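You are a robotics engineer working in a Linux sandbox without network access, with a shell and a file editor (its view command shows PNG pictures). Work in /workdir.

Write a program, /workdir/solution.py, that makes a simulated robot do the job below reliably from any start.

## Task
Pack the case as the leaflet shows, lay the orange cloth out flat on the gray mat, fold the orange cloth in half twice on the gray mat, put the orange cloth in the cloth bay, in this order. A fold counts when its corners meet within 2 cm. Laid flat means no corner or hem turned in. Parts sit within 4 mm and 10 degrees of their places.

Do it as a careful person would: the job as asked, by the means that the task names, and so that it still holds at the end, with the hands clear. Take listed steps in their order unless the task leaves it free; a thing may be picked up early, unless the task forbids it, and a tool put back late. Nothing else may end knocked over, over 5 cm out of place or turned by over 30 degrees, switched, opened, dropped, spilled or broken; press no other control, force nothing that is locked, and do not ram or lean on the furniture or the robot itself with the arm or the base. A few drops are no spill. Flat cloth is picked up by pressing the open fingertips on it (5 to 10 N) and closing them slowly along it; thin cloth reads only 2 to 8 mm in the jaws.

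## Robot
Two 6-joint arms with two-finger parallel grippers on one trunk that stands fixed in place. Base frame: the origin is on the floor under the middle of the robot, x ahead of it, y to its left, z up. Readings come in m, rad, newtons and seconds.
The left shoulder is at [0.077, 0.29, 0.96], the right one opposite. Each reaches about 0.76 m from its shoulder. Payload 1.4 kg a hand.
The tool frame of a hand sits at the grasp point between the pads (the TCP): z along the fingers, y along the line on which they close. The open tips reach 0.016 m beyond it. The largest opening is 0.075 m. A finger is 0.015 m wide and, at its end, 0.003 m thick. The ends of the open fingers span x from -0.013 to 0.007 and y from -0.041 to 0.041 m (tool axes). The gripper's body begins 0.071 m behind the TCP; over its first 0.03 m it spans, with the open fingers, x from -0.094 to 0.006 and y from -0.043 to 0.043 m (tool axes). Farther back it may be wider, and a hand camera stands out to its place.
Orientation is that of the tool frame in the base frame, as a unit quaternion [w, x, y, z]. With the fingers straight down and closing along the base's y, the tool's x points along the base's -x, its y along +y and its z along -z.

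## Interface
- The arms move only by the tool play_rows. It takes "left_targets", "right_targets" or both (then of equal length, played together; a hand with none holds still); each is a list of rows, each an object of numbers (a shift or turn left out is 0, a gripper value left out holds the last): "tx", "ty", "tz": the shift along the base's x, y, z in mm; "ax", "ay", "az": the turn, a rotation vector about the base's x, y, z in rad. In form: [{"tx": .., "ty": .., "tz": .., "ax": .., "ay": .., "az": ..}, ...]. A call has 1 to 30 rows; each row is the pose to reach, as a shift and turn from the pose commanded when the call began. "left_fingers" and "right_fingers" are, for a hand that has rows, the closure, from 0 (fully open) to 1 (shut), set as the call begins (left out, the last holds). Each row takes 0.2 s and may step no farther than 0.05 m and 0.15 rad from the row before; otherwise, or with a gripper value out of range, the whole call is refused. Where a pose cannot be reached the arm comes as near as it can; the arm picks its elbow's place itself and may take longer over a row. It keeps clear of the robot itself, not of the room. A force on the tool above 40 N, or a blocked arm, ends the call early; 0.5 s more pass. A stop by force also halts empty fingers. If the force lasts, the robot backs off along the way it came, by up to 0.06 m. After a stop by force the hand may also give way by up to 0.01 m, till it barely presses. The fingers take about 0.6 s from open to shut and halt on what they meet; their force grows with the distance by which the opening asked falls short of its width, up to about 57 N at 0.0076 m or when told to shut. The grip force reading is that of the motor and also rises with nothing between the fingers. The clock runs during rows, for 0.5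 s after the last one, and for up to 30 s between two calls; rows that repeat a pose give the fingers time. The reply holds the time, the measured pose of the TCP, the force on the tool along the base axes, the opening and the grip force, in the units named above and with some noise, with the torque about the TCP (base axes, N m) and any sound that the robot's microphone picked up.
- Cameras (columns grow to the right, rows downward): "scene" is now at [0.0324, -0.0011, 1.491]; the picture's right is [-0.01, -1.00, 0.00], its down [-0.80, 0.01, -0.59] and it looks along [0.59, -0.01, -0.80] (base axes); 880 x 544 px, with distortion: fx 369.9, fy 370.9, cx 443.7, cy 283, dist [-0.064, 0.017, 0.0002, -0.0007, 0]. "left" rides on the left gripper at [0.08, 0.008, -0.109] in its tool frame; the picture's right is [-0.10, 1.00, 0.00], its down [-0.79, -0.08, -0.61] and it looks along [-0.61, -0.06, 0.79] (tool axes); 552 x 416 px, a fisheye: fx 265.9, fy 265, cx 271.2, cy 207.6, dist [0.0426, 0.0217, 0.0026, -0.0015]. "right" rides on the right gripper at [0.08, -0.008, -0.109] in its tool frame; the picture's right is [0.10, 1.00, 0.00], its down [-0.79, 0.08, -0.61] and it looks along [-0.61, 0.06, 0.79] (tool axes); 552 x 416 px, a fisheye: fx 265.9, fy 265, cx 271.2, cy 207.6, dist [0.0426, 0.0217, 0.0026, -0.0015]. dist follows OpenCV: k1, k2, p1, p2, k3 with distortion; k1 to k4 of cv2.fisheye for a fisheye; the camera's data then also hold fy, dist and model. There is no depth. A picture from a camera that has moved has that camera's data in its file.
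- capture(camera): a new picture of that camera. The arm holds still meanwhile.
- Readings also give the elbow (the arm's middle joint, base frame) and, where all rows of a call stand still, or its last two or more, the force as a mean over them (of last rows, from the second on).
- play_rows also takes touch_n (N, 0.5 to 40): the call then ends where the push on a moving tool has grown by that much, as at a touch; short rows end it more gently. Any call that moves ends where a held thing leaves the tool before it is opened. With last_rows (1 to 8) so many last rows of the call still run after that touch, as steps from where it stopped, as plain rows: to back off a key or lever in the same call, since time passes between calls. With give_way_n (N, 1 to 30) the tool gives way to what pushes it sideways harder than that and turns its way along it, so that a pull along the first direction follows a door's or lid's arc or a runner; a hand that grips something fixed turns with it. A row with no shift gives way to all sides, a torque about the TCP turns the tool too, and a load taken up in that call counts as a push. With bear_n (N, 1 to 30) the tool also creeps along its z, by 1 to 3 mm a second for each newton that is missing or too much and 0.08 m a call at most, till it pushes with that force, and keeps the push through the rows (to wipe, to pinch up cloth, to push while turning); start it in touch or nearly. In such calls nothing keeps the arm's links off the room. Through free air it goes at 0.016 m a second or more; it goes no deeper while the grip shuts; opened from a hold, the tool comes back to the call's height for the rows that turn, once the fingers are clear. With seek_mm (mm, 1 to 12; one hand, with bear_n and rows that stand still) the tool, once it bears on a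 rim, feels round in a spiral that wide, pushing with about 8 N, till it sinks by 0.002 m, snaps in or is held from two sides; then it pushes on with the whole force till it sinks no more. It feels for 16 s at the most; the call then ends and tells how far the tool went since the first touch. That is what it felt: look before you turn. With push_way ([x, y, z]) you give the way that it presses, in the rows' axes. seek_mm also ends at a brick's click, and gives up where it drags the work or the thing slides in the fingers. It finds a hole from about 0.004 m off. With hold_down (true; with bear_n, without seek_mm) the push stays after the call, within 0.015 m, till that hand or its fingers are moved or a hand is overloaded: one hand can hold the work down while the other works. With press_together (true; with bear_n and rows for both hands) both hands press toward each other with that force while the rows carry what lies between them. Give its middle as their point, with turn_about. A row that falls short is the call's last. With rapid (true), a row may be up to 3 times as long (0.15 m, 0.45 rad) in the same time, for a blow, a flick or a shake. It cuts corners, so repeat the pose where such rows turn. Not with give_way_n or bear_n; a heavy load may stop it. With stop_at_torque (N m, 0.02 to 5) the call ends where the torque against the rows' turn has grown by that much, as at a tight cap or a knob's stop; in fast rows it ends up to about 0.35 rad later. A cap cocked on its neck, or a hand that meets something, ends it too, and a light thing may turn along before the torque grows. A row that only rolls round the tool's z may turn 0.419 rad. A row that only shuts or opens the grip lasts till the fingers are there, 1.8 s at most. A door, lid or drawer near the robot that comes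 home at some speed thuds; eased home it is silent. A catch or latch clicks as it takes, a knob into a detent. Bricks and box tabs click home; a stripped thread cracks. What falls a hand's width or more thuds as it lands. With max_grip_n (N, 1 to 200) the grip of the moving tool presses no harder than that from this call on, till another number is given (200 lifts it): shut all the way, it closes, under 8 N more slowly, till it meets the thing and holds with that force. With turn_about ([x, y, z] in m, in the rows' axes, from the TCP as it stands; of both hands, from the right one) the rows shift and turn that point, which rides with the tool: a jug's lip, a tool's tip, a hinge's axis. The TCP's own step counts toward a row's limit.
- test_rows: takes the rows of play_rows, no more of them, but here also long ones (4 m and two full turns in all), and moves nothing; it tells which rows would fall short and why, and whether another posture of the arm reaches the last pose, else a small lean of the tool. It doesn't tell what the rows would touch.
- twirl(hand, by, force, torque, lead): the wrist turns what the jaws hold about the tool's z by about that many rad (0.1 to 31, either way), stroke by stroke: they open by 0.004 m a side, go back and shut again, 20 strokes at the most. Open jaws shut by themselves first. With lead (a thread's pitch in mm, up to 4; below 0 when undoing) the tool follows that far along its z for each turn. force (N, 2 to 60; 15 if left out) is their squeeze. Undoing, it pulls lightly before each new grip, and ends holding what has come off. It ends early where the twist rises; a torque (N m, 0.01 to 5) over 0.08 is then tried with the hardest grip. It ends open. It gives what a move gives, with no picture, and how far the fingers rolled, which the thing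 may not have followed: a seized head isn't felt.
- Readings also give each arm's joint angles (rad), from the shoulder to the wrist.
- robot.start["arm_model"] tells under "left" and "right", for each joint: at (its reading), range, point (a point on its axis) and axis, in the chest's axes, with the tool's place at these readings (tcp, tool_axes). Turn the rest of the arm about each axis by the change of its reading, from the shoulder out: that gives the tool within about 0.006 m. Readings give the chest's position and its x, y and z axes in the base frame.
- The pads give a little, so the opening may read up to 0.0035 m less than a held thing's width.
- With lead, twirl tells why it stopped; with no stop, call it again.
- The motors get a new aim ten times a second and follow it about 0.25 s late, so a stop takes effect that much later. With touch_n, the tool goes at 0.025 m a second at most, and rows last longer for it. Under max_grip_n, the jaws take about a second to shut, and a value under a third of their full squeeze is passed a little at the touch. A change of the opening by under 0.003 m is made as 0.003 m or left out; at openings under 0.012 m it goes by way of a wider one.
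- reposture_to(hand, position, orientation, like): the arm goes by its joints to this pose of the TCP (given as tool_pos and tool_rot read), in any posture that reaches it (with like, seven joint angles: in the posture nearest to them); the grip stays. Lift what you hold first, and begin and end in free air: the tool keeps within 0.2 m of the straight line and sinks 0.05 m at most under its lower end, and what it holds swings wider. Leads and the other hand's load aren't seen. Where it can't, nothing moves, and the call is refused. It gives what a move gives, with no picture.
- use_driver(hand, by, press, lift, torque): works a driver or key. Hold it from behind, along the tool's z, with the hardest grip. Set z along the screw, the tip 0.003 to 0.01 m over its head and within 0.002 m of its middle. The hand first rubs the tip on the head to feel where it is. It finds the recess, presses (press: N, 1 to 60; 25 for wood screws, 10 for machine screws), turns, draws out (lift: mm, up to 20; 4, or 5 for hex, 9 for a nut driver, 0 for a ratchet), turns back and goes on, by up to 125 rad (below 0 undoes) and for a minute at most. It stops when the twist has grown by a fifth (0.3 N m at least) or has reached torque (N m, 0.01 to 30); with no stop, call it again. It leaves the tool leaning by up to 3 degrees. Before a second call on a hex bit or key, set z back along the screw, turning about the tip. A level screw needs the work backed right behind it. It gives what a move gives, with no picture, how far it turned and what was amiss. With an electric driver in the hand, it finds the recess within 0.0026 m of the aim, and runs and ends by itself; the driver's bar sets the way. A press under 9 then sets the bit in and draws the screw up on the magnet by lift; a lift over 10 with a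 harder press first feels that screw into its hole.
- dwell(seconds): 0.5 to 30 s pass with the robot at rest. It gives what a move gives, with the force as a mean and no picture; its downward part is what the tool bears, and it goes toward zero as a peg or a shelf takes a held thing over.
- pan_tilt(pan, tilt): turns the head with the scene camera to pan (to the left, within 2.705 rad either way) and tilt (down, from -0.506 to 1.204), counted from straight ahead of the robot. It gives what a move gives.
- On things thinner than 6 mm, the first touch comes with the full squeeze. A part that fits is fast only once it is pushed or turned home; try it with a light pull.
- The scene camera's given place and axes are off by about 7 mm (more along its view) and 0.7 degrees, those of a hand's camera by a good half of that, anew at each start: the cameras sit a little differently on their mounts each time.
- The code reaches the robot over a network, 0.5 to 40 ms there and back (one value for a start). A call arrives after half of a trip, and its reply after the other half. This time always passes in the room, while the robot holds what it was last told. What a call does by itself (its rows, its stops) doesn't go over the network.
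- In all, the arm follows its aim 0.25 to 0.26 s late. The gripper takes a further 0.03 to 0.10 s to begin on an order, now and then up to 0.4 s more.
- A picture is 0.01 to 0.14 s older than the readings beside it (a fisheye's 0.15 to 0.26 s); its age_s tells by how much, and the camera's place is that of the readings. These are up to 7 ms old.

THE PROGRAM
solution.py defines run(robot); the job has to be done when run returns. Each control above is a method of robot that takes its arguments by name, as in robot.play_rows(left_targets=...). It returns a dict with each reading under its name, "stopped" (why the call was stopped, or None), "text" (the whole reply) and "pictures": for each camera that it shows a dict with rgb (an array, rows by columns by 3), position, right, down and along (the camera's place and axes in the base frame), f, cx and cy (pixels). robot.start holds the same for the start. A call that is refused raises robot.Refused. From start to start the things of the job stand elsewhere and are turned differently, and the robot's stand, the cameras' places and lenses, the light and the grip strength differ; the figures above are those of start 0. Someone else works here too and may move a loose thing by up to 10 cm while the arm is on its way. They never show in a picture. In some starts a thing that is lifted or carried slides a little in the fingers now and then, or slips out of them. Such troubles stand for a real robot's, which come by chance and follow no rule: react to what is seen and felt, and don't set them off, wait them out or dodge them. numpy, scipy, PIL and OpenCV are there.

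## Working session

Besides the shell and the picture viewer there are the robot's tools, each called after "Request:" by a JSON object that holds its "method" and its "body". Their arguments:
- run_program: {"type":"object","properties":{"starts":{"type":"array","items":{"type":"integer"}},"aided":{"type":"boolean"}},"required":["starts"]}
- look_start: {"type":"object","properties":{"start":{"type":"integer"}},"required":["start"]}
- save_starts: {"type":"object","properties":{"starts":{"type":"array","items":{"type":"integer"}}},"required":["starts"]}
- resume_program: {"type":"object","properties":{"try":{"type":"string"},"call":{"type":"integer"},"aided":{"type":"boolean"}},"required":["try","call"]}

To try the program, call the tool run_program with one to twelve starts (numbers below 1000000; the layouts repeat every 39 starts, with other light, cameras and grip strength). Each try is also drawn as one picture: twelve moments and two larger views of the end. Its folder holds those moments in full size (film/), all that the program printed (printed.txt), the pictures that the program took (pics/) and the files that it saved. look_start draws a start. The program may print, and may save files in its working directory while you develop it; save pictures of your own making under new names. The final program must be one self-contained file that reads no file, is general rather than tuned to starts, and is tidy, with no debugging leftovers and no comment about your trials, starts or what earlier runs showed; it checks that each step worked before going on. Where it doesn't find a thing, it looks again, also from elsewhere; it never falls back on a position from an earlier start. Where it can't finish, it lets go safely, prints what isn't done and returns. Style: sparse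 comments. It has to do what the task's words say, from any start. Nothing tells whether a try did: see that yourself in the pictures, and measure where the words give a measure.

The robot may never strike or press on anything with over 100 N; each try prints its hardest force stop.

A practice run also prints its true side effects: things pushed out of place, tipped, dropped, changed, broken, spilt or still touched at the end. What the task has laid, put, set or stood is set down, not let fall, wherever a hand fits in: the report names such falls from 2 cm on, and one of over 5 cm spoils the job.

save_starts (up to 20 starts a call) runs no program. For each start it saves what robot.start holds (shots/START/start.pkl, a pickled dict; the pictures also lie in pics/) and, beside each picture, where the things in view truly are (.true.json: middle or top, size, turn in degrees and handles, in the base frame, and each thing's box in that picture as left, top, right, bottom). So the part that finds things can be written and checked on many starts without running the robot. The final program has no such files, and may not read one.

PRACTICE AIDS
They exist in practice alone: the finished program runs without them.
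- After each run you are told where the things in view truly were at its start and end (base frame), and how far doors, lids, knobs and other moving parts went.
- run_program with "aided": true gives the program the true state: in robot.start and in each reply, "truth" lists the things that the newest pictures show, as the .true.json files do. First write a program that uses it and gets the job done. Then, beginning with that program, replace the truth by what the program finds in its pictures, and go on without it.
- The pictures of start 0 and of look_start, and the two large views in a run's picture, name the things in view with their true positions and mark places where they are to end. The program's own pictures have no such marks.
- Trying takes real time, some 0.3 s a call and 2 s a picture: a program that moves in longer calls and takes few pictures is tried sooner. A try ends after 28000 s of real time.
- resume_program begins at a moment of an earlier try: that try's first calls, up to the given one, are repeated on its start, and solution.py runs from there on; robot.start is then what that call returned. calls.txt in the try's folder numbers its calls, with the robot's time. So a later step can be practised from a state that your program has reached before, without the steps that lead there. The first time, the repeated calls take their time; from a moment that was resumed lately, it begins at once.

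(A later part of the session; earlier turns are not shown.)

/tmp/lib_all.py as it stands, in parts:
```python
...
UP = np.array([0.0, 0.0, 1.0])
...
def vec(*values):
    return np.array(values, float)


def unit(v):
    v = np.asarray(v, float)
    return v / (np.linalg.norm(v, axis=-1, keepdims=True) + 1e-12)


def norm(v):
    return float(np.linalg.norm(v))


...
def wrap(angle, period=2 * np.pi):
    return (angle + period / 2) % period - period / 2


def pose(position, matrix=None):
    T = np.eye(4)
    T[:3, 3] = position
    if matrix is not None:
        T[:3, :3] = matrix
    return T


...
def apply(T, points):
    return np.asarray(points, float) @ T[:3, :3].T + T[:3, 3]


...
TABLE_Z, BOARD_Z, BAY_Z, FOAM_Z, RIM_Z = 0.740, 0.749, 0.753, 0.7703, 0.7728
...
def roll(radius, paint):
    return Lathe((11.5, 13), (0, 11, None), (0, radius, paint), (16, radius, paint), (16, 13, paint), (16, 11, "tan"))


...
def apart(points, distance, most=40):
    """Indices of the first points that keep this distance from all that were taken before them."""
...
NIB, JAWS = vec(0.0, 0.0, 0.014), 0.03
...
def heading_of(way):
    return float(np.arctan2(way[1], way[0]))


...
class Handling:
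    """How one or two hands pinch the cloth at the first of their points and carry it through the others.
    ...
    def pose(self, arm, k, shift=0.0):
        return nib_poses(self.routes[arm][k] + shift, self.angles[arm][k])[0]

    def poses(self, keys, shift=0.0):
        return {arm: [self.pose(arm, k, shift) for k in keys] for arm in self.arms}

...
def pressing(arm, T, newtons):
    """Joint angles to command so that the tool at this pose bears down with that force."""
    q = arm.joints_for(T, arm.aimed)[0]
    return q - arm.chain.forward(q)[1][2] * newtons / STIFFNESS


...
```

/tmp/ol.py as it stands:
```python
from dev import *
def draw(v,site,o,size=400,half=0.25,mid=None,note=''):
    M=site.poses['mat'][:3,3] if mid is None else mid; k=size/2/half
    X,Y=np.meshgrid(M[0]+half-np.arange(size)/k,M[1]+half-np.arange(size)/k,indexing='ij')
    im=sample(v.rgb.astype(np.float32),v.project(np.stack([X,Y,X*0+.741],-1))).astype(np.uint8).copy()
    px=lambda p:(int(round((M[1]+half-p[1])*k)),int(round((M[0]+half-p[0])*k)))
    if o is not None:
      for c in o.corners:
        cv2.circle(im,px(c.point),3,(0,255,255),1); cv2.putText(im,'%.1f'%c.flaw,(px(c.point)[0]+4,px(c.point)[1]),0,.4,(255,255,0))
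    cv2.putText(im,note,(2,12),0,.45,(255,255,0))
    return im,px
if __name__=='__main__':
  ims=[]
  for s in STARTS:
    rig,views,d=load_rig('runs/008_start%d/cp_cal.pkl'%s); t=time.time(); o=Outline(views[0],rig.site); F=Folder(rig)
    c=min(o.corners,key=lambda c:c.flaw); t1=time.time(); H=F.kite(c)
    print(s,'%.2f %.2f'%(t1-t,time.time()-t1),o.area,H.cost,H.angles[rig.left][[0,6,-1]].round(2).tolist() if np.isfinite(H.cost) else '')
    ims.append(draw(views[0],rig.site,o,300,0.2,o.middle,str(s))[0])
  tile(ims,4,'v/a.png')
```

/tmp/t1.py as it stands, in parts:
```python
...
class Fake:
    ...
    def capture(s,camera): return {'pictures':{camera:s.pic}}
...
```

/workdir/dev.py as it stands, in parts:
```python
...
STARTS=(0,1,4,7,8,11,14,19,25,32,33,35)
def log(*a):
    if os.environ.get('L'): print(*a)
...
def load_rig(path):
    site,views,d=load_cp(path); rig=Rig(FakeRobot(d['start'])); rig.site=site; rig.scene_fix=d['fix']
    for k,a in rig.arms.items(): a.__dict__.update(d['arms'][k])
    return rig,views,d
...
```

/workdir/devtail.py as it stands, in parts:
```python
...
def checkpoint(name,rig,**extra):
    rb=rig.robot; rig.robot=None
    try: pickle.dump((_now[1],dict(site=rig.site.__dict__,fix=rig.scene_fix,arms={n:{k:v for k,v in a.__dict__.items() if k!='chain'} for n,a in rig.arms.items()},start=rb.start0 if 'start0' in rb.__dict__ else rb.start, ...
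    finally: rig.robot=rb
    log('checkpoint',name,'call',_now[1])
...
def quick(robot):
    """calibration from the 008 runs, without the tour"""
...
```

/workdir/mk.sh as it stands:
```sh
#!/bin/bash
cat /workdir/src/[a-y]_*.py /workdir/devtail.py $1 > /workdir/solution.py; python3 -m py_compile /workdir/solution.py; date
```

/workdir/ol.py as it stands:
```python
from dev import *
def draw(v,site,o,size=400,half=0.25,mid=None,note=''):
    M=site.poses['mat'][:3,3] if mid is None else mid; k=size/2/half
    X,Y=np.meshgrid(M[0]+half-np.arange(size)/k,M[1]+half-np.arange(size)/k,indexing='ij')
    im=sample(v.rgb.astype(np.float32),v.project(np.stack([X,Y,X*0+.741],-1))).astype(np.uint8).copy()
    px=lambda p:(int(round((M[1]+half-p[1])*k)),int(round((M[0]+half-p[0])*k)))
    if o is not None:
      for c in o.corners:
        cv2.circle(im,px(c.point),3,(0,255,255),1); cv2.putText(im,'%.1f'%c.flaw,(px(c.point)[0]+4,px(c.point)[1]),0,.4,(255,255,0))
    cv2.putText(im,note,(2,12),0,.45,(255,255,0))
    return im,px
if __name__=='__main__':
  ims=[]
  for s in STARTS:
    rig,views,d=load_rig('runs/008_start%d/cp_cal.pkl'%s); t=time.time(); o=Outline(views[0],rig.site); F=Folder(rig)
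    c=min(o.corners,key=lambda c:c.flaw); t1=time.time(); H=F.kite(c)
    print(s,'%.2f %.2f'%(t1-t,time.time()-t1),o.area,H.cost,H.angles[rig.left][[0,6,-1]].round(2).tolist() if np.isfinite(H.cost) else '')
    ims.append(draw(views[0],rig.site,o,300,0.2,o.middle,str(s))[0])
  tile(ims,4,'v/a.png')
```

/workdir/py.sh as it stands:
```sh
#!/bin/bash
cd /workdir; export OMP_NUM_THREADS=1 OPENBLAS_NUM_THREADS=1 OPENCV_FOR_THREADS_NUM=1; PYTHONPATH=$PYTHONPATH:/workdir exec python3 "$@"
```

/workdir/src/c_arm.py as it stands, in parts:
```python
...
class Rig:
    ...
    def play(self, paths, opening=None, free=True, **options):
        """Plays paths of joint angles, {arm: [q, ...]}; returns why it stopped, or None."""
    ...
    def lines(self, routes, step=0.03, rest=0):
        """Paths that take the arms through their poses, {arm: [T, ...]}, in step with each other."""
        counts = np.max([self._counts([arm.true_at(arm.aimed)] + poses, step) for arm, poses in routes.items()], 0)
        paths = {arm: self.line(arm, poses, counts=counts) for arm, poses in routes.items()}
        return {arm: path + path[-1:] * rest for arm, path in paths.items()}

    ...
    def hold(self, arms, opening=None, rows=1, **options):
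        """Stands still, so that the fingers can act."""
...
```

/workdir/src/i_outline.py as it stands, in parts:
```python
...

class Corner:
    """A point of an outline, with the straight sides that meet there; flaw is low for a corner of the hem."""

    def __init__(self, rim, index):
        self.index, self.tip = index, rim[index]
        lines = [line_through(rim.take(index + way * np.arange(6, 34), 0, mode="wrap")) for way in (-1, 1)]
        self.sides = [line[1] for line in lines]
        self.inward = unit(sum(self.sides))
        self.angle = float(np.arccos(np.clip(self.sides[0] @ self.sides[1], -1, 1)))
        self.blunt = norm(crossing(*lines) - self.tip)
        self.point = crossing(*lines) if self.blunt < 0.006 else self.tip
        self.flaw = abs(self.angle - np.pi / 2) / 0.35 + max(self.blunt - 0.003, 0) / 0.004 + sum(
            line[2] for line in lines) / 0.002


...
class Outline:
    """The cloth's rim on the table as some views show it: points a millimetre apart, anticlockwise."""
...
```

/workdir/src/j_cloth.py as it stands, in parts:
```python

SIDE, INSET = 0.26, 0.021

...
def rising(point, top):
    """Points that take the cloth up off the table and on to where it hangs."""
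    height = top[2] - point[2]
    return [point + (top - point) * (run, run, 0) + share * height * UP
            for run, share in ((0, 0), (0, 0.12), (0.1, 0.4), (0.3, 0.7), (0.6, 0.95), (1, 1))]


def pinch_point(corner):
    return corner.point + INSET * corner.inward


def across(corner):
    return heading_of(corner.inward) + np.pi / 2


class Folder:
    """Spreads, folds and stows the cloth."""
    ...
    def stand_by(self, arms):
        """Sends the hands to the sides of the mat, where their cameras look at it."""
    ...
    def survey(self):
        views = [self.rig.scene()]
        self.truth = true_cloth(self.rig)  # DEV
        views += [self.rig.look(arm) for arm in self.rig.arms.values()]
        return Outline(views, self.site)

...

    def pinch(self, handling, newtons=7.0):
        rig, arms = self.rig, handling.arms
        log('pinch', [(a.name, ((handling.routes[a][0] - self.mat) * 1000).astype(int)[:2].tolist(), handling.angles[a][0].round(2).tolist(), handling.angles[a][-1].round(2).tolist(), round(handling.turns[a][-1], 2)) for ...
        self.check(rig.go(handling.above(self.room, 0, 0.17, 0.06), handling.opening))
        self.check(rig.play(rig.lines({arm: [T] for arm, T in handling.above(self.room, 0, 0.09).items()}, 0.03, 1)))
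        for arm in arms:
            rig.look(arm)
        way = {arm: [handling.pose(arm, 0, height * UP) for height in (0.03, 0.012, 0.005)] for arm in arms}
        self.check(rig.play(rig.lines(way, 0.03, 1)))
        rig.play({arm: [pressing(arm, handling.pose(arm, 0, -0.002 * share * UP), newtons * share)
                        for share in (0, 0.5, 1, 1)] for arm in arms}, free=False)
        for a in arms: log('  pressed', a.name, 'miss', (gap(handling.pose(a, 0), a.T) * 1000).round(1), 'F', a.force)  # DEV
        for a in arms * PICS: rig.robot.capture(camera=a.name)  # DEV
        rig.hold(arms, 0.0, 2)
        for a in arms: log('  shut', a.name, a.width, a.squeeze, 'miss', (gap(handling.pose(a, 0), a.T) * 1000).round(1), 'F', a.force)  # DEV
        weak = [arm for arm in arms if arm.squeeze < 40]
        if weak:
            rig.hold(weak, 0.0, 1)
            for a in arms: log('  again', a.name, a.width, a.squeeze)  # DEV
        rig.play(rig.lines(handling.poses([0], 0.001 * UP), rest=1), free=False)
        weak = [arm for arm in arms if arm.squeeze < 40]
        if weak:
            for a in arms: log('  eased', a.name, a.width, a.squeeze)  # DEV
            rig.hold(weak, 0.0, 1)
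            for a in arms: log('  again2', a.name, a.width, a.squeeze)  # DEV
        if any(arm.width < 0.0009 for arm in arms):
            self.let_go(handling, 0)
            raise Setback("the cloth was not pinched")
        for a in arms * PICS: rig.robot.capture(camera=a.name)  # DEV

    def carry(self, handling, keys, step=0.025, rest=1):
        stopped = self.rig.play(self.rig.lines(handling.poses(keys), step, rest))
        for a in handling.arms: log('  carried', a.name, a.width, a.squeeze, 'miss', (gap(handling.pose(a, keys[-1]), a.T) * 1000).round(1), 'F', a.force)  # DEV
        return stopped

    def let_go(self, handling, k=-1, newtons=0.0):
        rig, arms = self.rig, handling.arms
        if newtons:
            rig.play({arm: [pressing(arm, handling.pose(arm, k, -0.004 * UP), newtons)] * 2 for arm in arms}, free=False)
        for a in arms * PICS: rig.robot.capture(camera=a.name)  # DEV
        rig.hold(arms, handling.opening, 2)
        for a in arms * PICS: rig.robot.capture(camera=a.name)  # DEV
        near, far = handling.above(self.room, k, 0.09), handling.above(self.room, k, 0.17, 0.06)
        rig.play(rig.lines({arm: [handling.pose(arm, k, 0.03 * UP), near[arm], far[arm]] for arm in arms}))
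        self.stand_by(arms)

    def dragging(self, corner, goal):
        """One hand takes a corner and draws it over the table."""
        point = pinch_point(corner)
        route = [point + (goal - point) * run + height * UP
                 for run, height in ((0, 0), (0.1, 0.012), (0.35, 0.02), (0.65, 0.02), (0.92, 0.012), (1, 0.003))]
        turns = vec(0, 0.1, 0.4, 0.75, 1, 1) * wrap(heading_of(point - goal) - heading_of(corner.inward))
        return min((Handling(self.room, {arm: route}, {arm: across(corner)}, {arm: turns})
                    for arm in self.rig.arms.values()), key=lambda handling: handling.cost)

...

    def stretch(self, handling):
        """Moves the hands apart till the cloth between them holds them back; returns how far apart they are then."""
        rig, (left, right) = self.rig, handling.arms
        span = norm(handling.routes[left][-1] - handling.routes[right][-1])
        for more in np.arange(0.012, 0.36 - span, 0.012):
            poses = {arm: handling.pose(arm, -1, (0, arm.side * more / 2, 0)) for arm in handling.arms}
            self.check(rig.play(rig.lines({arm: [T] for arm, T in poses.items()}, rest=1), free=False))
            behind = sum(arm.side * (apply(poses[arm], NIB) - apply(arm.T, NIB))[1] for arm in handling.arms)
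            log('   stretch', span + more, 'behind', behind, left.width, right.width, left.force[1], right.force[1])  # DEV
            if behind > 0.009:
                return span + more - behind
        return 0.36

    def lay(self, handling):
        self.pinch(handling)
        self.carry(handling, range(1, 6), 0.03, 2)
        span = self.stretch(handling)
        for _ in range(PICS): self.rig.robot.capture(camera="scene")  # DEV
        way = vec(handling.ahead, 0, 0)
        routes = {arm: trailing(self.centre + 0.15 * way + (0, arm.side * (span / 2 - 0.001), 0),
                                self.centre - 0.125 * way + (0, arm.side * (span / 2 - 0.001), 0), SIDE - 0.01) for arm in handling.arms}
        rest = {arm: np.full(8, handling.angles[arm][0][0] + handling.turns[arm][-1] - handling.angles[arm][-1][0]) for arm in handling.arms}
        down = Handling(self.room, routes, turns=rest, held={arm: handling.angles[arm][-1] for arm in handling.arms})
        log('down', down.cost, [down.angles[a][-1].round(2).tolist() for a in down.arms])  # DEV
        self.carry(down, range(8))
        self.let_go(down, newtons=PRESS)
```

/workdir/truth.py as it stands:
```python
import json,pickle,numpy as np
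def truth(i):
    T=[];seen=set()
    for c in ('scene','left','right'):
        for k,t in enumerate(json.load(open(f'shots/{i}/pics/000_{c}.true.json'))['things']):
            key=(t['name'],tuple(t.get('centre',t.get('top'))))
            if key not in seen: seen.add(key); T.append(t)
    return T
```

Request:
{"method": "run_program", "body": {"starts": [0,1,11,33], "aided": true}}

```text
start 0: the program ran to its end; ended at 153 s after 84 calls; force stops 0; side effects: none; picture: runs/016_start0/film.png
truly, at the start (base frame, m): splicing block middle [0.3, -0.381, 0.764], turned 5.0 degrees; leader roll middle [0.418, -0.372, 0.757], turned 75.0 degrees; leader roll middle [0.411, -0.461, 0.753], turned 178.0 degrees; splicing roll middle [0.31, -0.53, 0.748], turned -111.0 degrees; head brush middle [0.58, -0.435, 0.784], turned 35.0 degrees; oil bottle middle [0.572, -0.343, 0.786], turned -160.0 degrees; head cleaner bottle middle [0.491, -0.483, 0.778], turned -9.0 degrees; swab tube middle [0.572, -0.527, 0.779], turned 74.0 degrees; orange cloth middle [0.459, 0.244, 0.753], its own corners [[0.447, 0.353, 0.746], [0.47, 0.293, 0.741], [0.539, 0.15, 0.746], [0.383, 0.254, 0.741]], 29% lying open; gray mat top [0.445, 0.14, 0.74], turned -90.0 degrees; cloth bay top [0.508, -0.182, 0.753], turned -90.0 degrees; case board middle [0.445, -0.26, 0.744], turned -90.0 degrees; tape care case middle [0.445, -0.182, 0.774], turned -90.0 degrees
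truly, at the end (base frame, m): splicing block middle [0.3, -0.381, 0.764], turned 5.0 degrees; leader roll middle [0.418, -0.372, 0.757], turned 75.0 degrees; leader roll middle [0.411, -0.461, 0.753], turned 178.0 degrees; splicing roll middle [0.31, -0.53, 0.748], turned -111.0 degrees; head brush middle [0.58, -0.435, 0.784], turned 35.0 degrees; oil bottle middle [0.572, -0.343, 0.786], turned -160.0 degrees; head cleaner bottle middle [0.491, -0.483, 0.778], turned -9.0 degrees; orange cloth middle [0.419, 0.082, 0.743], its own corners [[0.334, 0.212, 0.741], [0.527, 0.208, 0.741], [0.549, -0.04, 0.761], [0.343, -0.033, 0.744]], 81% lying open; gray mat top [0.445, 0.14, 0.74], turned -90.0 degrees; cloth bay top [0.508, -0.182, 0.753], turned -90.0 degrees; tape care case middle [0.445, -0.182, 0.774], turned -90.0 degrees; case board middle [0.445, -0.26, 0.744], turned -90.0 degrees

start 1: the program ran to its end; ended at 170 s after 83 calls; force stops 0; side effects: none; picture: runs/016_start1/film.png
truly, at the start (base frame, m): splicing block middle [0.281, -0.46, 0.764], turned 0.0 degrees; leader roll middle [0.391, -0.452, 0.757], turned -102.0 degrees; leader roll middle [0.277, -0.382, 0.757], turned -90.0 degrees; splicing roll middle [0.264, -0.542, 0.748], turned 60.0 degrees; head brush middle [0.487, -0.444, 0.784], turned 154.0 degrees; oil bottle middle [0.412, -0.58, 0.777], turned 1.0 degrees; head cleaner bottle middle [0.544, -0.425, 0.787], turned 130.0 degrees; swab tube middle [0.45, -0.544, 0.755], turned 178.0 degrees; orange cloth middle [0.388, 0.194, 0.758], its own corners [[0.372, 0.286, 0.741], [0.399, 0.211, 0.741], [0.457, 0.119, 0.741], [0.3, 0.17, 0.741]], 27% lying open; gray mat top [0.395, 0.09, 0.74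], turned -90.0 degrees; cloth bay top [0.458, -0.232, 0.753], turned -90.0 degrees; case board middle [0.395, -0.31, 0.744], turned -90.0 degrees; tape care case middle [0.395, -0.232, 0.774], turned -90.0 degrees
truly, at the end (base frame, m): splicing block middle [0.281, -0.46, 0.764], turned 0.0 degrees; leader roll middle [0.391, -0.452, 0.757], turned -102.0 degrees; leader roll middle [0.277, -0.382, 0.757], turned -90.0 degrees; splicing roll middle [0.264, -0.542, 0.748], turned 60.0 degrees; head brush middle [0.487, -0.444, 0.784], turned 154.0 degrees; oil bottle middle [0.412, -0.58, 0.777], turned 1.0 degrees; head cleaner bottle middle [0.544, -0.425, 0.787], turned 130.0 degrees; swab tube middle [0.45, -0.544, 0.755], turned 178.0 degrees; orange cloth middle [0.369, 0.054, 0.746], its own corners [[0.468, -0.077, 0.741], [0.241, -0.055, 0.741], [0.25, 0.189, 0.752], [0.435, 0.167, 0.744]], 73% lying open; gray mat top [0.395, 0.09, 0.74], turned -90.0 degrees; cloth bay top [0.458, -0.232, 0.753], turned -90.0 degrees; tape care case middle [0.395, -0.232, 0.774], turned -90.0 degrees; case board middle [0.395, -0.31, 0.744], turned -90.0 degrees; case leaflet middle [0.686, -0.066, 0.873], turned -93.0 degrees

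start 11: the program ran to its end; ended at 191 s after 92 calls; force stops 0; side effects: none; picture: runs/016_start11/film.png
truly, at the start (base frame, m): splicing block middle [0.434, -0.67, 0.755], turned 62.0 degrees; leader roll middle [0.207, -0.484, 0.757], turned 75.0 degrees; leader roll middle [0.252, -0.6, 0.756], turned 1.0 degrees; splicing roll middle [0.301, -0.478, 0.757], turned 39.0 degrees; head brush middle [0.297, -0.68, 0.775], turned 38.0 degrees; oil bottle middle [0.369, -0.494, 0.786], turned 21.0 degrees; head cleaner bottle middle [0.481, -0.498, 0.787], turned -90.0 degrees; swab tube middle [0.492, -0.585, 0.788], turned 2.0 degrees; orange cloth middle [0.332, 0.11, 0.757], its own corners [[0.339, 0.215, 0.741], [0.339, 0.137, 0.74], [0.395, -0.011, 0.741], [0.249, 0.132, 0.741]], 31% lying open; gray mat top [0.345, -0.01, 0.74], turned -90.0 degrees; cloth bay top [0.408, -0.332, 0.753], turned -90.0 degrees; case board middle [0.345, -0.41, 0.744], turned -90.0 degrees; tape care case middle [0.345, -0.332, 0.774], turned -90.0 degrees; case leaflet middle [0.664, -0.058, 0.873], turned -84.0 degrees
truly, at the end (base frame, m): splicing block middle [0.434, -0.67, 0.755], turned 62.0 degrees; leader roll middle [0.207, -0.484, 0.757], turned 75.0 degrees; leader roll middle [0.252, -0.6, 0.756], turned 1.0 degrees; splicing roll middle [0.301, -0.478, 0.757], turned 39.0 degrees; head brush middle [0.297, -0.68, 0.775], turned 38.0 degrees; oil bottle middle [0.369, -0.494, 0.786], turned 21.0 degrees; head cleaner bottle middle [0.481, -0.498, 0.787], turned -90.0 degrees; swab tube middle [0.492, -0.585, 0.788], turned 2.0 degrees; orange cloth middle [0.353, 0.046, 0.744], its own corners [[0.227, -0.082, 0.749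], [0.237, 0.175, 0.741], [0.482, 0.17, 0.751], [0.469, -0.071, 0.741]], 89% lying open; gray mat top [0.345, -0.01, 0.74], turned -90.0 degrees; cloth bay top [0.408, -0.332, 0.753], turned -90.0 degrees; tape care case middle [0.345, -0.332, 0.774], turned -90.0 degrees; case board middle [0.345, -0.41, 0.744], turned -90.0 degrees

start 33: the program ran to its end; ended at 102 s after 62 calls; force stops 0; side effects: none; picture: runs/016_start33/film.png
truly, at the start (base frame, m): splicing block middle [0.289, -0.465, 0.751], turned -8.0 degrees; leader roll middle [0.307, -0.332, 0.757], turned -90.0 degrees; leader roll middle [0.227, -0.332, 0.757], turned -90.0 degrees; splicing roll middle [0.277, -0.525, 0.748], turned 130.0 degrees; head brush middle [0.337, -0.501, 0.775], turned -47.0 degrees; oil bottle middle [0.334, -0.406, 0.786], turned 78.0 degrees; head cleaner bottle middle [0.459, -0.37, 0.787], turned 124.0 degrees; swab tube middle [0.478, -0.501, 0.779], turned -132.0 degrees; orange cloth middle [0.319, 0.226, 0.754], its own corners [[0.321, 0.34, 0.741], [0.332, 0.266, 0.741], [0.402, 0.136, 0.741], [0.24, 0.218, 0.741]], 30% lying open; gray mat top [0.345, 0.14, 0.74], turned -90.0 degrees; cloth bay top [0.408, -0.182, 0.753], turned -90.0 degrees; case board middle [0.345, -0.26, 0.744], turned -90.0 degrees; tape care case middle [0.345, -0.182, 0.774], turned -90.0 degrees; case leaflet middle [0.664, 0.015, 0.873], turned -89.0 degrees; blue t-shirt middle [0.635, -0.446, 0.775], its own corners (two of the hem, then the upper outer ends) [[0.63, -0.527, 0.742], [0.612, -0.451, 0.741], [0.733, -0.43, 0.741], [0.562, -0.507, 0.743]], the middle of its top edge [0.688, -0.354, 0.742], 17% lying open
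truly, at the end (base frame, m): splicing block middle [0.289, -0.465, 0.751], turned -8.0 degrees; leader roll middle [0.307, -0.332, 0.757], turned -90.0 degrees; leader roll middle [0.227, -0.332, 0.757], turned -90.0 degrees; splicing roll middle [0.277, -0.525, 0.748], turned 130.0 degrees; head brush middle [0.337, -0.501, 0.775], turned -47.0 degrees; oil bottle middle [0.334, -0.406, 0.786], turned 78.0 degrees; head cleaner bottle middle [0.459, -0.37, 0.787], turned 124.0 degrees; swab tube middle [0.478, -0.501, 0.779], turned -132.0 degrees; orange cloth middle [0.355, 0.086, 0.746], its own corners [[0.424, 0.204, 0.741], [0.466, -0.04, 0.741], [0.223, -0.029, 0.762], [0.237, 0.202, 0.755]], 76% lying open; gray mat top [0.345, 0.14, 0.74], turned -90.0 degrees; cloth bay top [0.408, -0.182, 0.753], turned -90.0 degrees; tape care case middle [0.345, -0.182, 0.774], turned -90.0 degrees; case board middle [0.345, -0.26, 0.744], turned -90.0 degrees
```

```bash
cd /workdir; grep -h -E "shut|again|eased|STOP|SHORT|SETBACK|LIFT|Error" runs/016_start*/log.txt | cut -c1-60 | paste - - | head -70; ./py.sh osheet.py v/a.png 5 320 016_start0 016_start1 016_start11 016_start33
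```

```text
[7 12s] LIFT inf 0.0042	[13 23s]   shut left 0.0018 57.0000 miss [-2.6 -1.1 -0.9  0.
[22 38s] LIFT 5.4461 1.7257	[29 50s]   shut left 0.0010 57.1000 miss [-2.5  0.1  0.6 -0.
[29 50s]   shut right 0.0019 57.2000 miss [  2.5   1.2  -1.5	[45 76s] LIFT 2.5060 0.7056
[52 87s]   shut left 0.0018 57.1000 miss [ 0.4  0.1 -0.9  2.	[52 87s]   shut right 0.0019 57.0000 miss [-1.   3.  -1.4  7
[63 108s] LIFT 2.1636 3.0352	[70 127s]   shut left 0.0019 12.8000 miss [-2.7 -1.7 -0.3 -1
[70 127s]   shut right 0.0019 56.9000 miss [-2.7 -2.9 -2.4 -	[71 128s]   again left 0.0019 12.7000
[71 128s]   again right 0.0019 57.0000	[72 129s]   eased left 0.0018 11.4000
[72 129s]   eased right 0.0019 57.4000	[73 130s]   again2 left 0.0018 11.6000
[73 130s]   again2 right 0.0019 56.6000	[7 13s] LIFT 8.4429 0.6762
[13 28s]   shut left 0.0024 9.2000 miss [-2.   0.8 -0.5  5.3	[14 29s]   again left 0.0024 9.1000
[15 30s]   eased left 0.0024 9.1000	[16 30s]   again2 left 0.0024 8.7000
[23 43s] LIFT 1.6659 1.3780	[30 60s]   shut left 0.0022 11.6000 miss [ -3.9  -2.1   0.  
[30 60s]   shut right 0.0017 12.6000 miss [-2.2 -0.7 -0.8 -6	[31 61s]   again left 0.0022 11.4000
[31 61s]   again right 0.0017 13.1000	[32 62s]   eased left 0.0022 11.6000
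[32 62s]   eased right 0.0017 12.6000	[33 63s]   again2 left 0.0022 10.9000
[33 63s]   again2 right 0.0017 12.4000	[45 84s] LIFT 2.2980 3.2064
[52 103s]   shut left 0.0019 14.0000 miss [ 0.3 -1.2  1.2 -2	[52 103s]   shut right 0.0022 11.3000 miss [-2.3  1.9 -0.4 1
[53 103s]   again left 0.0019 13.7000	[53 103s]   again right 0.0022 11.3000
[54 104s]   eased left 0.0019 14.0000	[54 104s]   eased right 0.0022 10.9000
[55 105s]   again2 left 0.0019 14.1000	[55 105s]   again2 right 0.0022 10.0000
[64 124s] LIFT 2.2091 2.5558	[71 142s]   shut left 0.0024 13.3000 miss [ 0.8  0.  -0.2  1
[71 142s]   shut right 0.0024 7.6000 miss [-6.  -0.3 -1.  -1	[72 143s]   again left 0.0024 13.3000
[72 143s]   again right 0.0024 7.2000	[73 145s]   eased left 0.0022 13.3000
[73 145s]   eased right 0.0014 57.3000	[74 145s]   again2 left 0.0022 13.7000
[74 145s]   again2 right 0.0014 57.0000	[7 13s] LIFT 2.2096 1.2098
[14 30s]   shut left 0.0011 57.7000 miss [-0.9  1.  -1.1  8.	[14 30s]   shut right 0.0022 12.1000 miss [-3.3  0.8 -1.8 -2
[15 31s]   again left 0.0011 58.0000	[15 31s]   again right 0.0022 12.4000
[16 32s]   eased left 0.0011 57.8000	[16 32s]   eased right 0.0022 12.2000
[17 32s]   again2 left 0.0011 58.1000	[17 32s]   again2 right 0.0022 11.6000
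[31 57s] LIFT 2.5714 2.9132	[38 76s]   shut left 0.0022 6.8000 miss [ 1.9 -1.7 -0.5  0.2
[38 76s]   shut right 0.0034 19.8000 miss [-2.3  0.9 -0.8 -3	[39 77s]   again left 0.0022 7.1000
[39 77s]   again right 0.0034 20.5000	[40 78s]   eased left 0.0022 7.5000
[40 78s]   eased right 0.0020 11.9000	[41 79s]   again2 left 0.0022 7.2000
[41 79s]   again2 right 0.0020 12.5000	[51 104s] LIFT 1.9439 3.0473
[58 124s]   shut left 0.0017 9.6000 miss [-2.  -0.6 -0.3 -0.	[58 124s]   shut right 0.0022 7.4000 miss [  1.4   1.6  -3.1
[59 124s]   again left 0.0017 9.8000	[59 124s]   again right 0.0022 7.4000
[60 126s]   eased left 0.0015 9.4000	[60 126s]   eased right 0.0021 6.9000
[61 126s]   again2 left 0.0015 10.1000	[61 126s]   again2 right 0.0021 6.7000
[72 148s] LIFT 1.4685 1.1278	[79 164s]   shut left 0.0020 17.1000 miss [-2.3  2.1 -2.   6
[79 164s]   shut right 0.0024 6.7000 miss [ 1.  -0.2  0.  -0	[80 165s]   again left 0.0020 16.7000
[80 165s]   again right 0.0024 6.9000	[81 166s]   eased left 0.0020 17.5000
[81 166s]   eased right 0.0022 6.3000	[82 166s]   again2 left 0.0020 17.1000
[82 166s]   again2 right 0.0022 6.5000	[7 12s] LIFT 18.1762 0.9109
[13 24s]   shut left 0.0019 49.5000 miss [-2.2  0.7 -2.3  6.	[21 37s] LIFT 2.9634 0.9236
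[28 53s]   shut left 0.0016 50.1000 miss [-0.9 -1.5 -0.8 -7.	[28 53s]   shut right 0.0024 7.7000 miss [  3.9   4.   -0.9 
[29 54s]   again left 0.0016 50.1000	[29 54s]   again right 0.0024 8.3000
[30 55s]   eased left 0.0008 50.6000	[30 55s]   eased right 0.0024 8.2000
[31 56s]   again2 left 0.0008 50.7000	[31 56s]   again2 right 0.0024 8.5000
[34 62s] SETBACK the cloth was not pinched	[37 62s] LIFT 5.9984 2.5583
[44 75s]   shut left 0.0016 49.7000 miss [ -0.   -2.4  -0.1 	[44 75s]   shut right 0.0019 50.6000 miss [ 0.2  0.4 -1.5 -1
```

View /workdir/v/a.png

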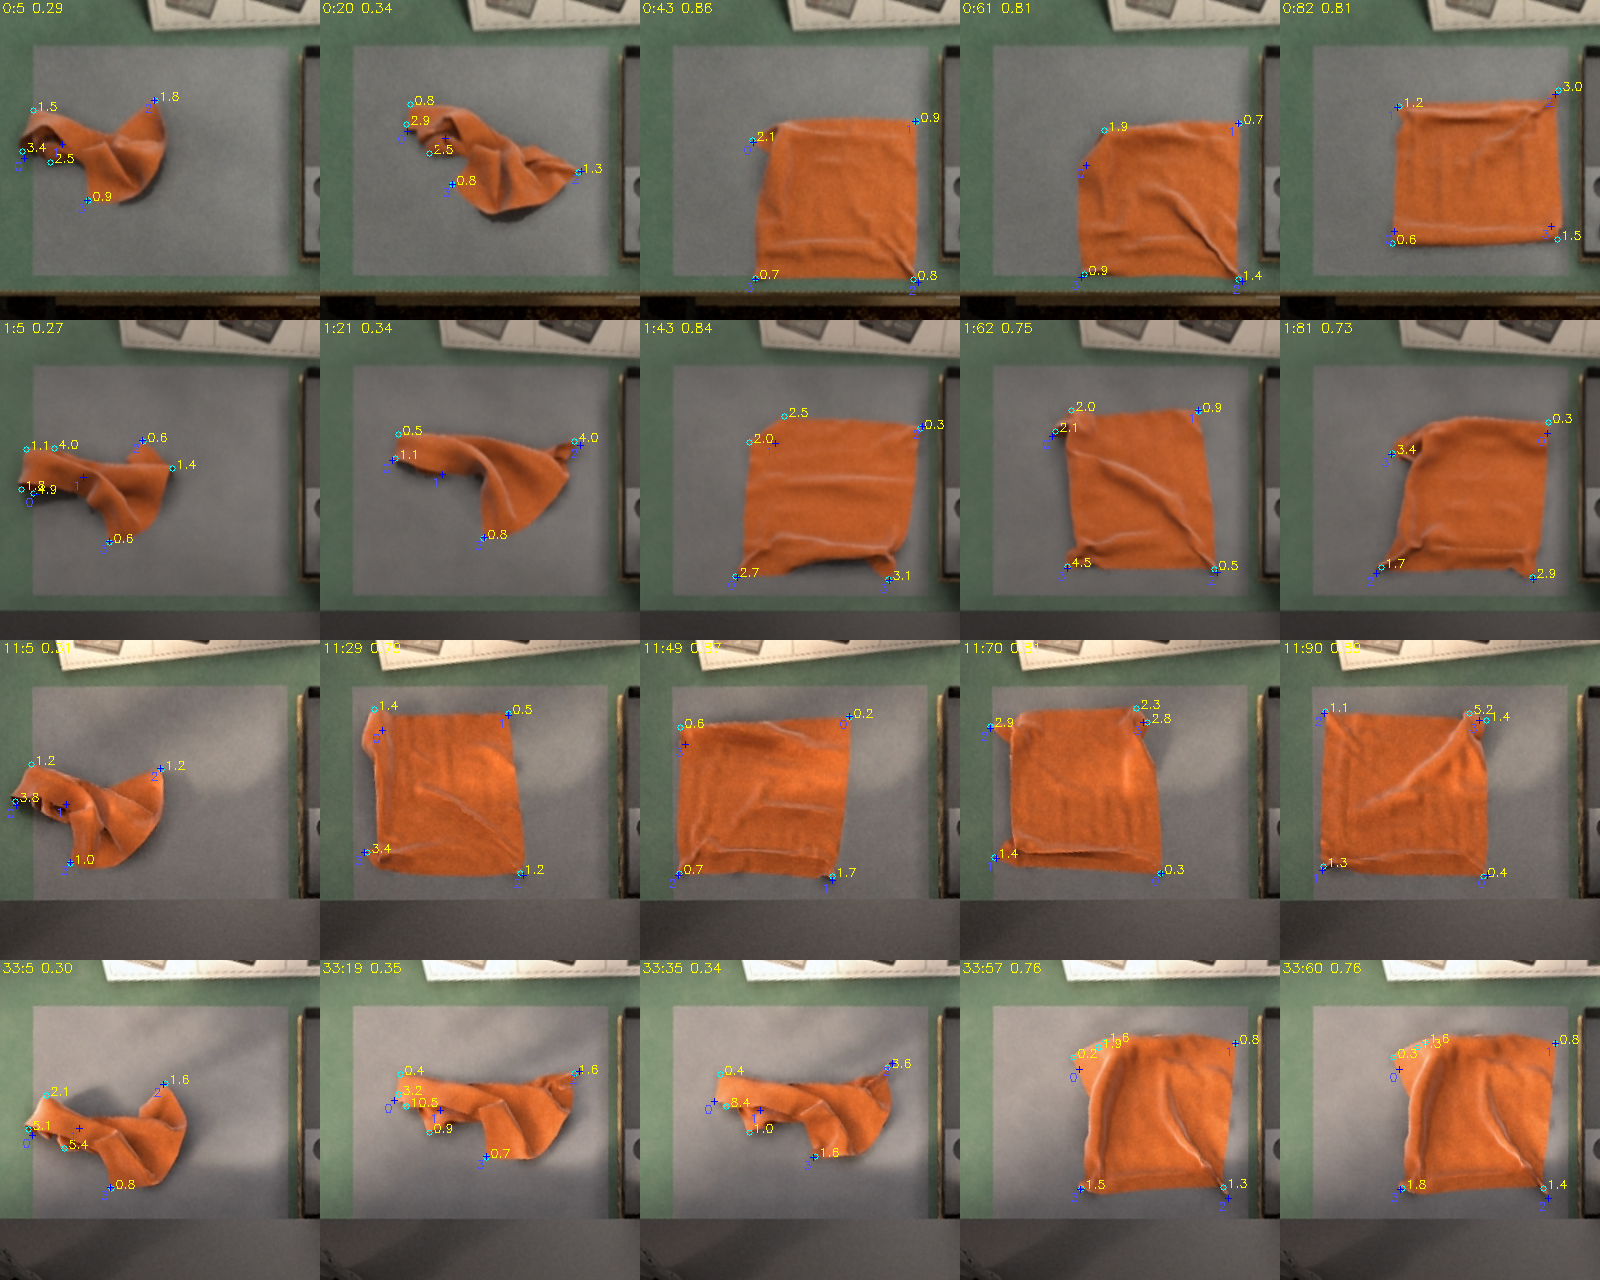

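```bash
cd /workdir && python3 - <<'E'
s=open('src/j_cloth.py').read()
a=s.index('        rig.hold(arms, 0.0, 2)'); b=s.index('        if any(arm.width < 0.0009')
s=s[:a]+'''        rig.hold(arms, 0.0, 1)
        rig.play(rig.lines(handling.poses([0], 0.001 * UP), rest=1), free=False)
        for a in arms: log('  shut', a.name, a.width, a.squeeze)  # DEV
'''+s[b:]
s=s.replace("arm.width < 0.0009","arm.width < 0.0006")
s=s.replace('''    def pinch(self, handling, newtons=7.0):
        rig, arms''','''    def press(self, handling, newtons):
        rig, arms''')
s=s.replace('''        rig.hold(arms, 0.0, 1)
''','''
    def pinch(self, handling):
        rig, arms = self.rig, handling.arms
        self.press(handling, 7.0)
        rig.hold(arms, 0.0, 1)
''')
s=s.replace('''        for a in arms * PICS: rig.robot.capture(camera=a.name)  # DEV
        near, far''','''        for a in arms * PICS: rig.robot.capture(camera=a.name)  # DEV
        self.withdraw(handling, k)

    def withdraw(self, handling, k=-1):
        rig, arms = self.rig, handling.arms
        near, far''')
s=s.replace("rig.hold(arms, handling.opening, 2)","rig.hold(arms, handling.opening + 0.004, 1)")
s=s.replace('''def pinch_point(corner):
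    return corner.point + INSET * corner.inward


def across(corner):
    return heading_of(corner.inward) + np.pi / 2
''','''class Grip:
    """Where to pinch a corner so that the ridge in the fingers runs along one of its hems."""

    def __init__(self, corner, hem):
        self.along = unit(corner.inward + (2 * hem - 1) * np.cross(corner.inward, UP))
        self.into = unit(corner.inward - (2 * hem - 1) * np.cross(corner.inward, UP))
        self.point = corner.point + FROM_HEM * self.into + FROM_SIDE * self.along
        self.closing = heading_of(self.into)
''')
s=s.replace("SIDE, INSET = 0.26, 0.021","SIDE, FROM_HEM, FROM_SIDE = 0.26, 0.019, 0.011")
a=s.index('    def dragging'); b=s.index('    def stretch')
s=s[:a]+'''    def dragging(self, grip, goal, partner):
        """One hand takes a corner and draws it over the table, till its hem points to another place."""
        route = [grip.point + (goal - grip.point) * run + height * UP
                 for run, height in ((0, 0), (0.1, 0.012), (0.35, 0.02), (0.65, 0.02), (0.92, 0.012), (1, 0.003))]
        turns = vec(0, 0.1, 0.4, 0.75, 1, 1) * wrap(heading_of(partner - goal) - heading_of(grip.along))
        return min((Handling(self.room, {arm: route}, {arm: grip.closing}, {arm: turns})
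                    for arm in self.rig.arms.values()), key=lambda handling: handling.cost)

    def lifting(self, left, right):
        """Both hands take a corner each and lift the cloth, to lay it so that the same face is up at these corners."""
        grips = {self.rig.left: left, self.rig.right: right}
        ahead = np.sign(np.cross(left.along, left.into)[2])
        span = min(norm(left.point - right.point), SIDE - 2 * FROM_SIDE - 0.02)
        routes, turns = {}, {}
        for arm, grip in grips.items():
            routes[arm] = rising(grip.point, self.centre + (ahead * 0.15, arm.side * span / 2, SIDE * 1.04))
            turns[arm] = vec(0, 0, 0.25, 0.6, 0.9, 1) * wrap(-arm.side * np.pi / 2 - heading_of(grip.along))
        handling = Handling(self.room, routes, {arm: grip.closing for arm, grip in grips.items()}, turns, slack=0.3)
        handling.ahead = ahead
        return handling

    def smoothing(self, first, second, run=0.028):
        """Both hands press on a corner each and slide apart."""
        corners = dict(zip(self.rig.arms.values(), sorted((first, second), key=lambda corner: -corner.point[1])))
        routes = {arm: [corner.point + reach * corner.inward for reach in (0.018, 0.018 - run)] for arm, corner in corners.items()}
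        return Handling(self.room, routes, {arm: heading_of(routes[arm][0] - arm.base) + np.pi / 2 for arm in routes},
                        opening=0.012, slack=0.9)

    def smooth(self, handling, newtons=3.0):
        self.press(handling, newtons)
        self.rig.play({arm: [pressing(arm, handling.pose(arm, 0, share * (route[1] - route[0]) - 0.002 * UP), newtons)
                             for share in np.r_[np.linspace(0, 1, 6), 1]] for arm, route in handling.routes.items()}, free=False)
        for a in handling.arms: log('  slid', a.name, (apply(a.T, NIB) - handling.routes[a][0]) * 1000, a.force)  # DEV
        self.withdraw(handling)

'''+s[b:]
s=s.replace("0.125 * way","0.118 * way")
open('src/j_cloth.py','w').write(s)
s=open('src/i_outline.py').read()
print(s[s.index('class Corner'):][:700])
E
cat > /tmp/e4.py <<'E'
PICS=0
PRESS=3.0
def trues(F,o):
    own=F.truth[0]; true={}
    log('area',o.area,[(((c.point-F.mat)*1000).astype(int)[:2].tolist(),round(np.degrees(c.angle)),round(float(c.flaw),1)) for c in o.corners],'sides',np.linalg.norm(own-np.roll(own,1,0),axis=1),np.linalg.norm(own[:2]-own[2:],axis=1))
    for k in range(4):
        c=min(o.corners,key=lambda c:norm((c.point-own[k])[:2]))
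        if norm((c.point-own[k])[:2])<0.012: true[k]=c
    log('true',list(true)); return true
def experiment(robot):
    rig=quick(robot); F=Folder(rig); F.stand_by(rig.arms.values()); sm=0
    for n in range(5):
      try:
        o=F.survey(); true=trues(F,o)
        if len(true)==4 and o.area>0.056 and max(c.flaw for c in true.values())<3:
            H=F.smoothing(true[sm%2],true[sm%2+2]); log('SMOOTH',H.cost); sm+=1; F.smooth(H); checkpoint('s%d'%n,rig); continue
        pairs=sorted([(true[k],true[(k+1)%4]) for k in range(4) if k in true and (k+1)%4 in true],key=lambda p:p[0].flaw+p[1].flaw)
        if not pairs: break
        a,b=pairs[0]; t=_time.time()
        if (b.index-a.index)%len(o.rim)>len(o.rim)/2: a,b=b,a
        a,b=Grip(a,1),Grip(b,0)
        H=min([F.lifting(a,b),F.lifting(b,a)],key=lambda h:h.cost); log('LIFT',H.cost,_time.time()-t)
        if H.cost<(5 if n==0 else 15): F.lay(H); checkpoint('lay%d'%n,rig)
        else:
            p,q=sorted((a,b),key=lambda c:c.point[1])
            goal=vec(np.clip(p.point[0],0.3,0.43),max(min(q.point[1]-0.22,0.0),F.mat[1]-0.16),TABLE_Z)
            H=F.dragging(p,goal,q.point); log('DRAG',H.cost,goal-F.mat)
            F.pinch(H); F.carry(H,range(1,6)); F.let_go(H,newtons=PRESS)
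      except Setback as e: log('SETBACK',e)
    trues(F,F.survey())
E
cat > /tmp/pl.py <<'E'
from dev import *
for s in STARTS:
    rig,views,d=load_rig('runs/008_start%d/cp_cal.pkl'%s); o=Outline(views[:1],rig.site); F=Folder(rig)
    T=truth(s); m=[t for t in T if t['name']=='gray mat'][0]['top']; c=[t for t in T if t['name']=='orange cloth'][0]
    own=apply(rig.site.poses['mat'],np.array(c['own_corners'])-(m[0],m[1],0))
    a,b=[min(o.corners,key=lambda c:norm((c.point-own[k])[:2])) for k in (3,2)]
    A,B=Grip(a,1),Grip(b,0)
    t=time.time(); Hs=[F.lifting(A,B),F.lifting(B,A)]; t=time.time()-t
    goal=vec(np.clip(b.point[0],0.3,0.43),max(min(a.point[1]-0.22,0.0),F.mat[1]-0.18),TABLE_Z)
    D=F.dragging(B,goal,A.point)
    print(s,A.along@a.sides[1],B.along@b.sides[0],Hs[0].ahead,[round(H.cost,1) for H in Hs],'%.1f'%t,goal[:2].round(2),D.arms[0].name,round(D.cost,1))
E
./py.sh /tmp/pl.py
```

```text
class Corner:
    """A point of an outline, with the straight sides that meet there; flaw is low for a corner of the hem."""

    def __init__(self, rim, index):
        self.index, self.tip = index, rim[index]
        lines = [line_through(rim.take(index + way * np.arange(6, 34), 0, mode="wrap")) for way in (-1, 1)]
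        self.sides = [line[1] for line in lines]
        self.inward = unit(sum(self.sides))
        self.angle = float(np.arccos(np.clip(self.sides[0] @ self.sides[1], -1, 1)))
        self.blunt = norm(crossing(*lines) - self.tip)
        self.point = crossing(*lines) if self.blunt < 0.006 else self.tip
        self.flaw = abs(self.angle - np.pi / 2) / 0.35 + max(self.blunt - 
0 0.9941316180648928 0.9834109791538765 1.0 [7.1, inf] 0.7 [0.43 0.  ] left 0.1
1 0.9999098852390194 0.9997464355163026 1.0 [5.7, 9.6] 2.0 [ 0.43 -0.04] left 0.0
4 0.9984919954835748 0.9987650610876143 1.0 [inf, inf] 0.0 [ 0.41 -0.09] right 0.1
7 0.9971624765226806 0.9952516778466143 1.0 [5.2, 13.1] 1.3 [ 0.43 -0.11] right 0.2
8 0.9992263408821013 0.999675530199408 1.0 [inf, inf] 0.1 [0.37 0.01] left 0.1
11 0.9996520483659768 0.9959692681508117 1.0 [4.4, 3.6] 2.4 [ 0.4  -0.09] right 0.0
14 0.9999419536256021 0.9992547171705649 1.0 [6.1, 10.9] 2.3 [ 0.4  -0.09] right 0.1
19 0.9999580583205964 0.9999759168600059 1.0 [6.6, 3.6] 1.7 [ 0.43 -0.04] left 0.0
25 0.9999992094193247 0.9995116515444834 1.0 [6.7, 12.7] 1.0 [ 0.43 -0.05] left 0.1
32 0.9999473335480795 0.9943869824671596 1.0 [4.5, inf] 0.9 [ 0.39 -0.1 ] right 0.0
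33 0.9945568937236599 0.9919254114325778 1.0 [5.1, 9.7] 1.7 [ 0.41 -0.01] left 0.0
35 0.9945994115219874 0.9784771856030499 1.0 [6.3, 6.6] 1.5 [0.41 0.  ] left 0.1
```

```bash
cd /workdir && ./mk.sh /tmp/e4.py
```

```text
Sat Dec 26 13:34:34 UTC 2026
```

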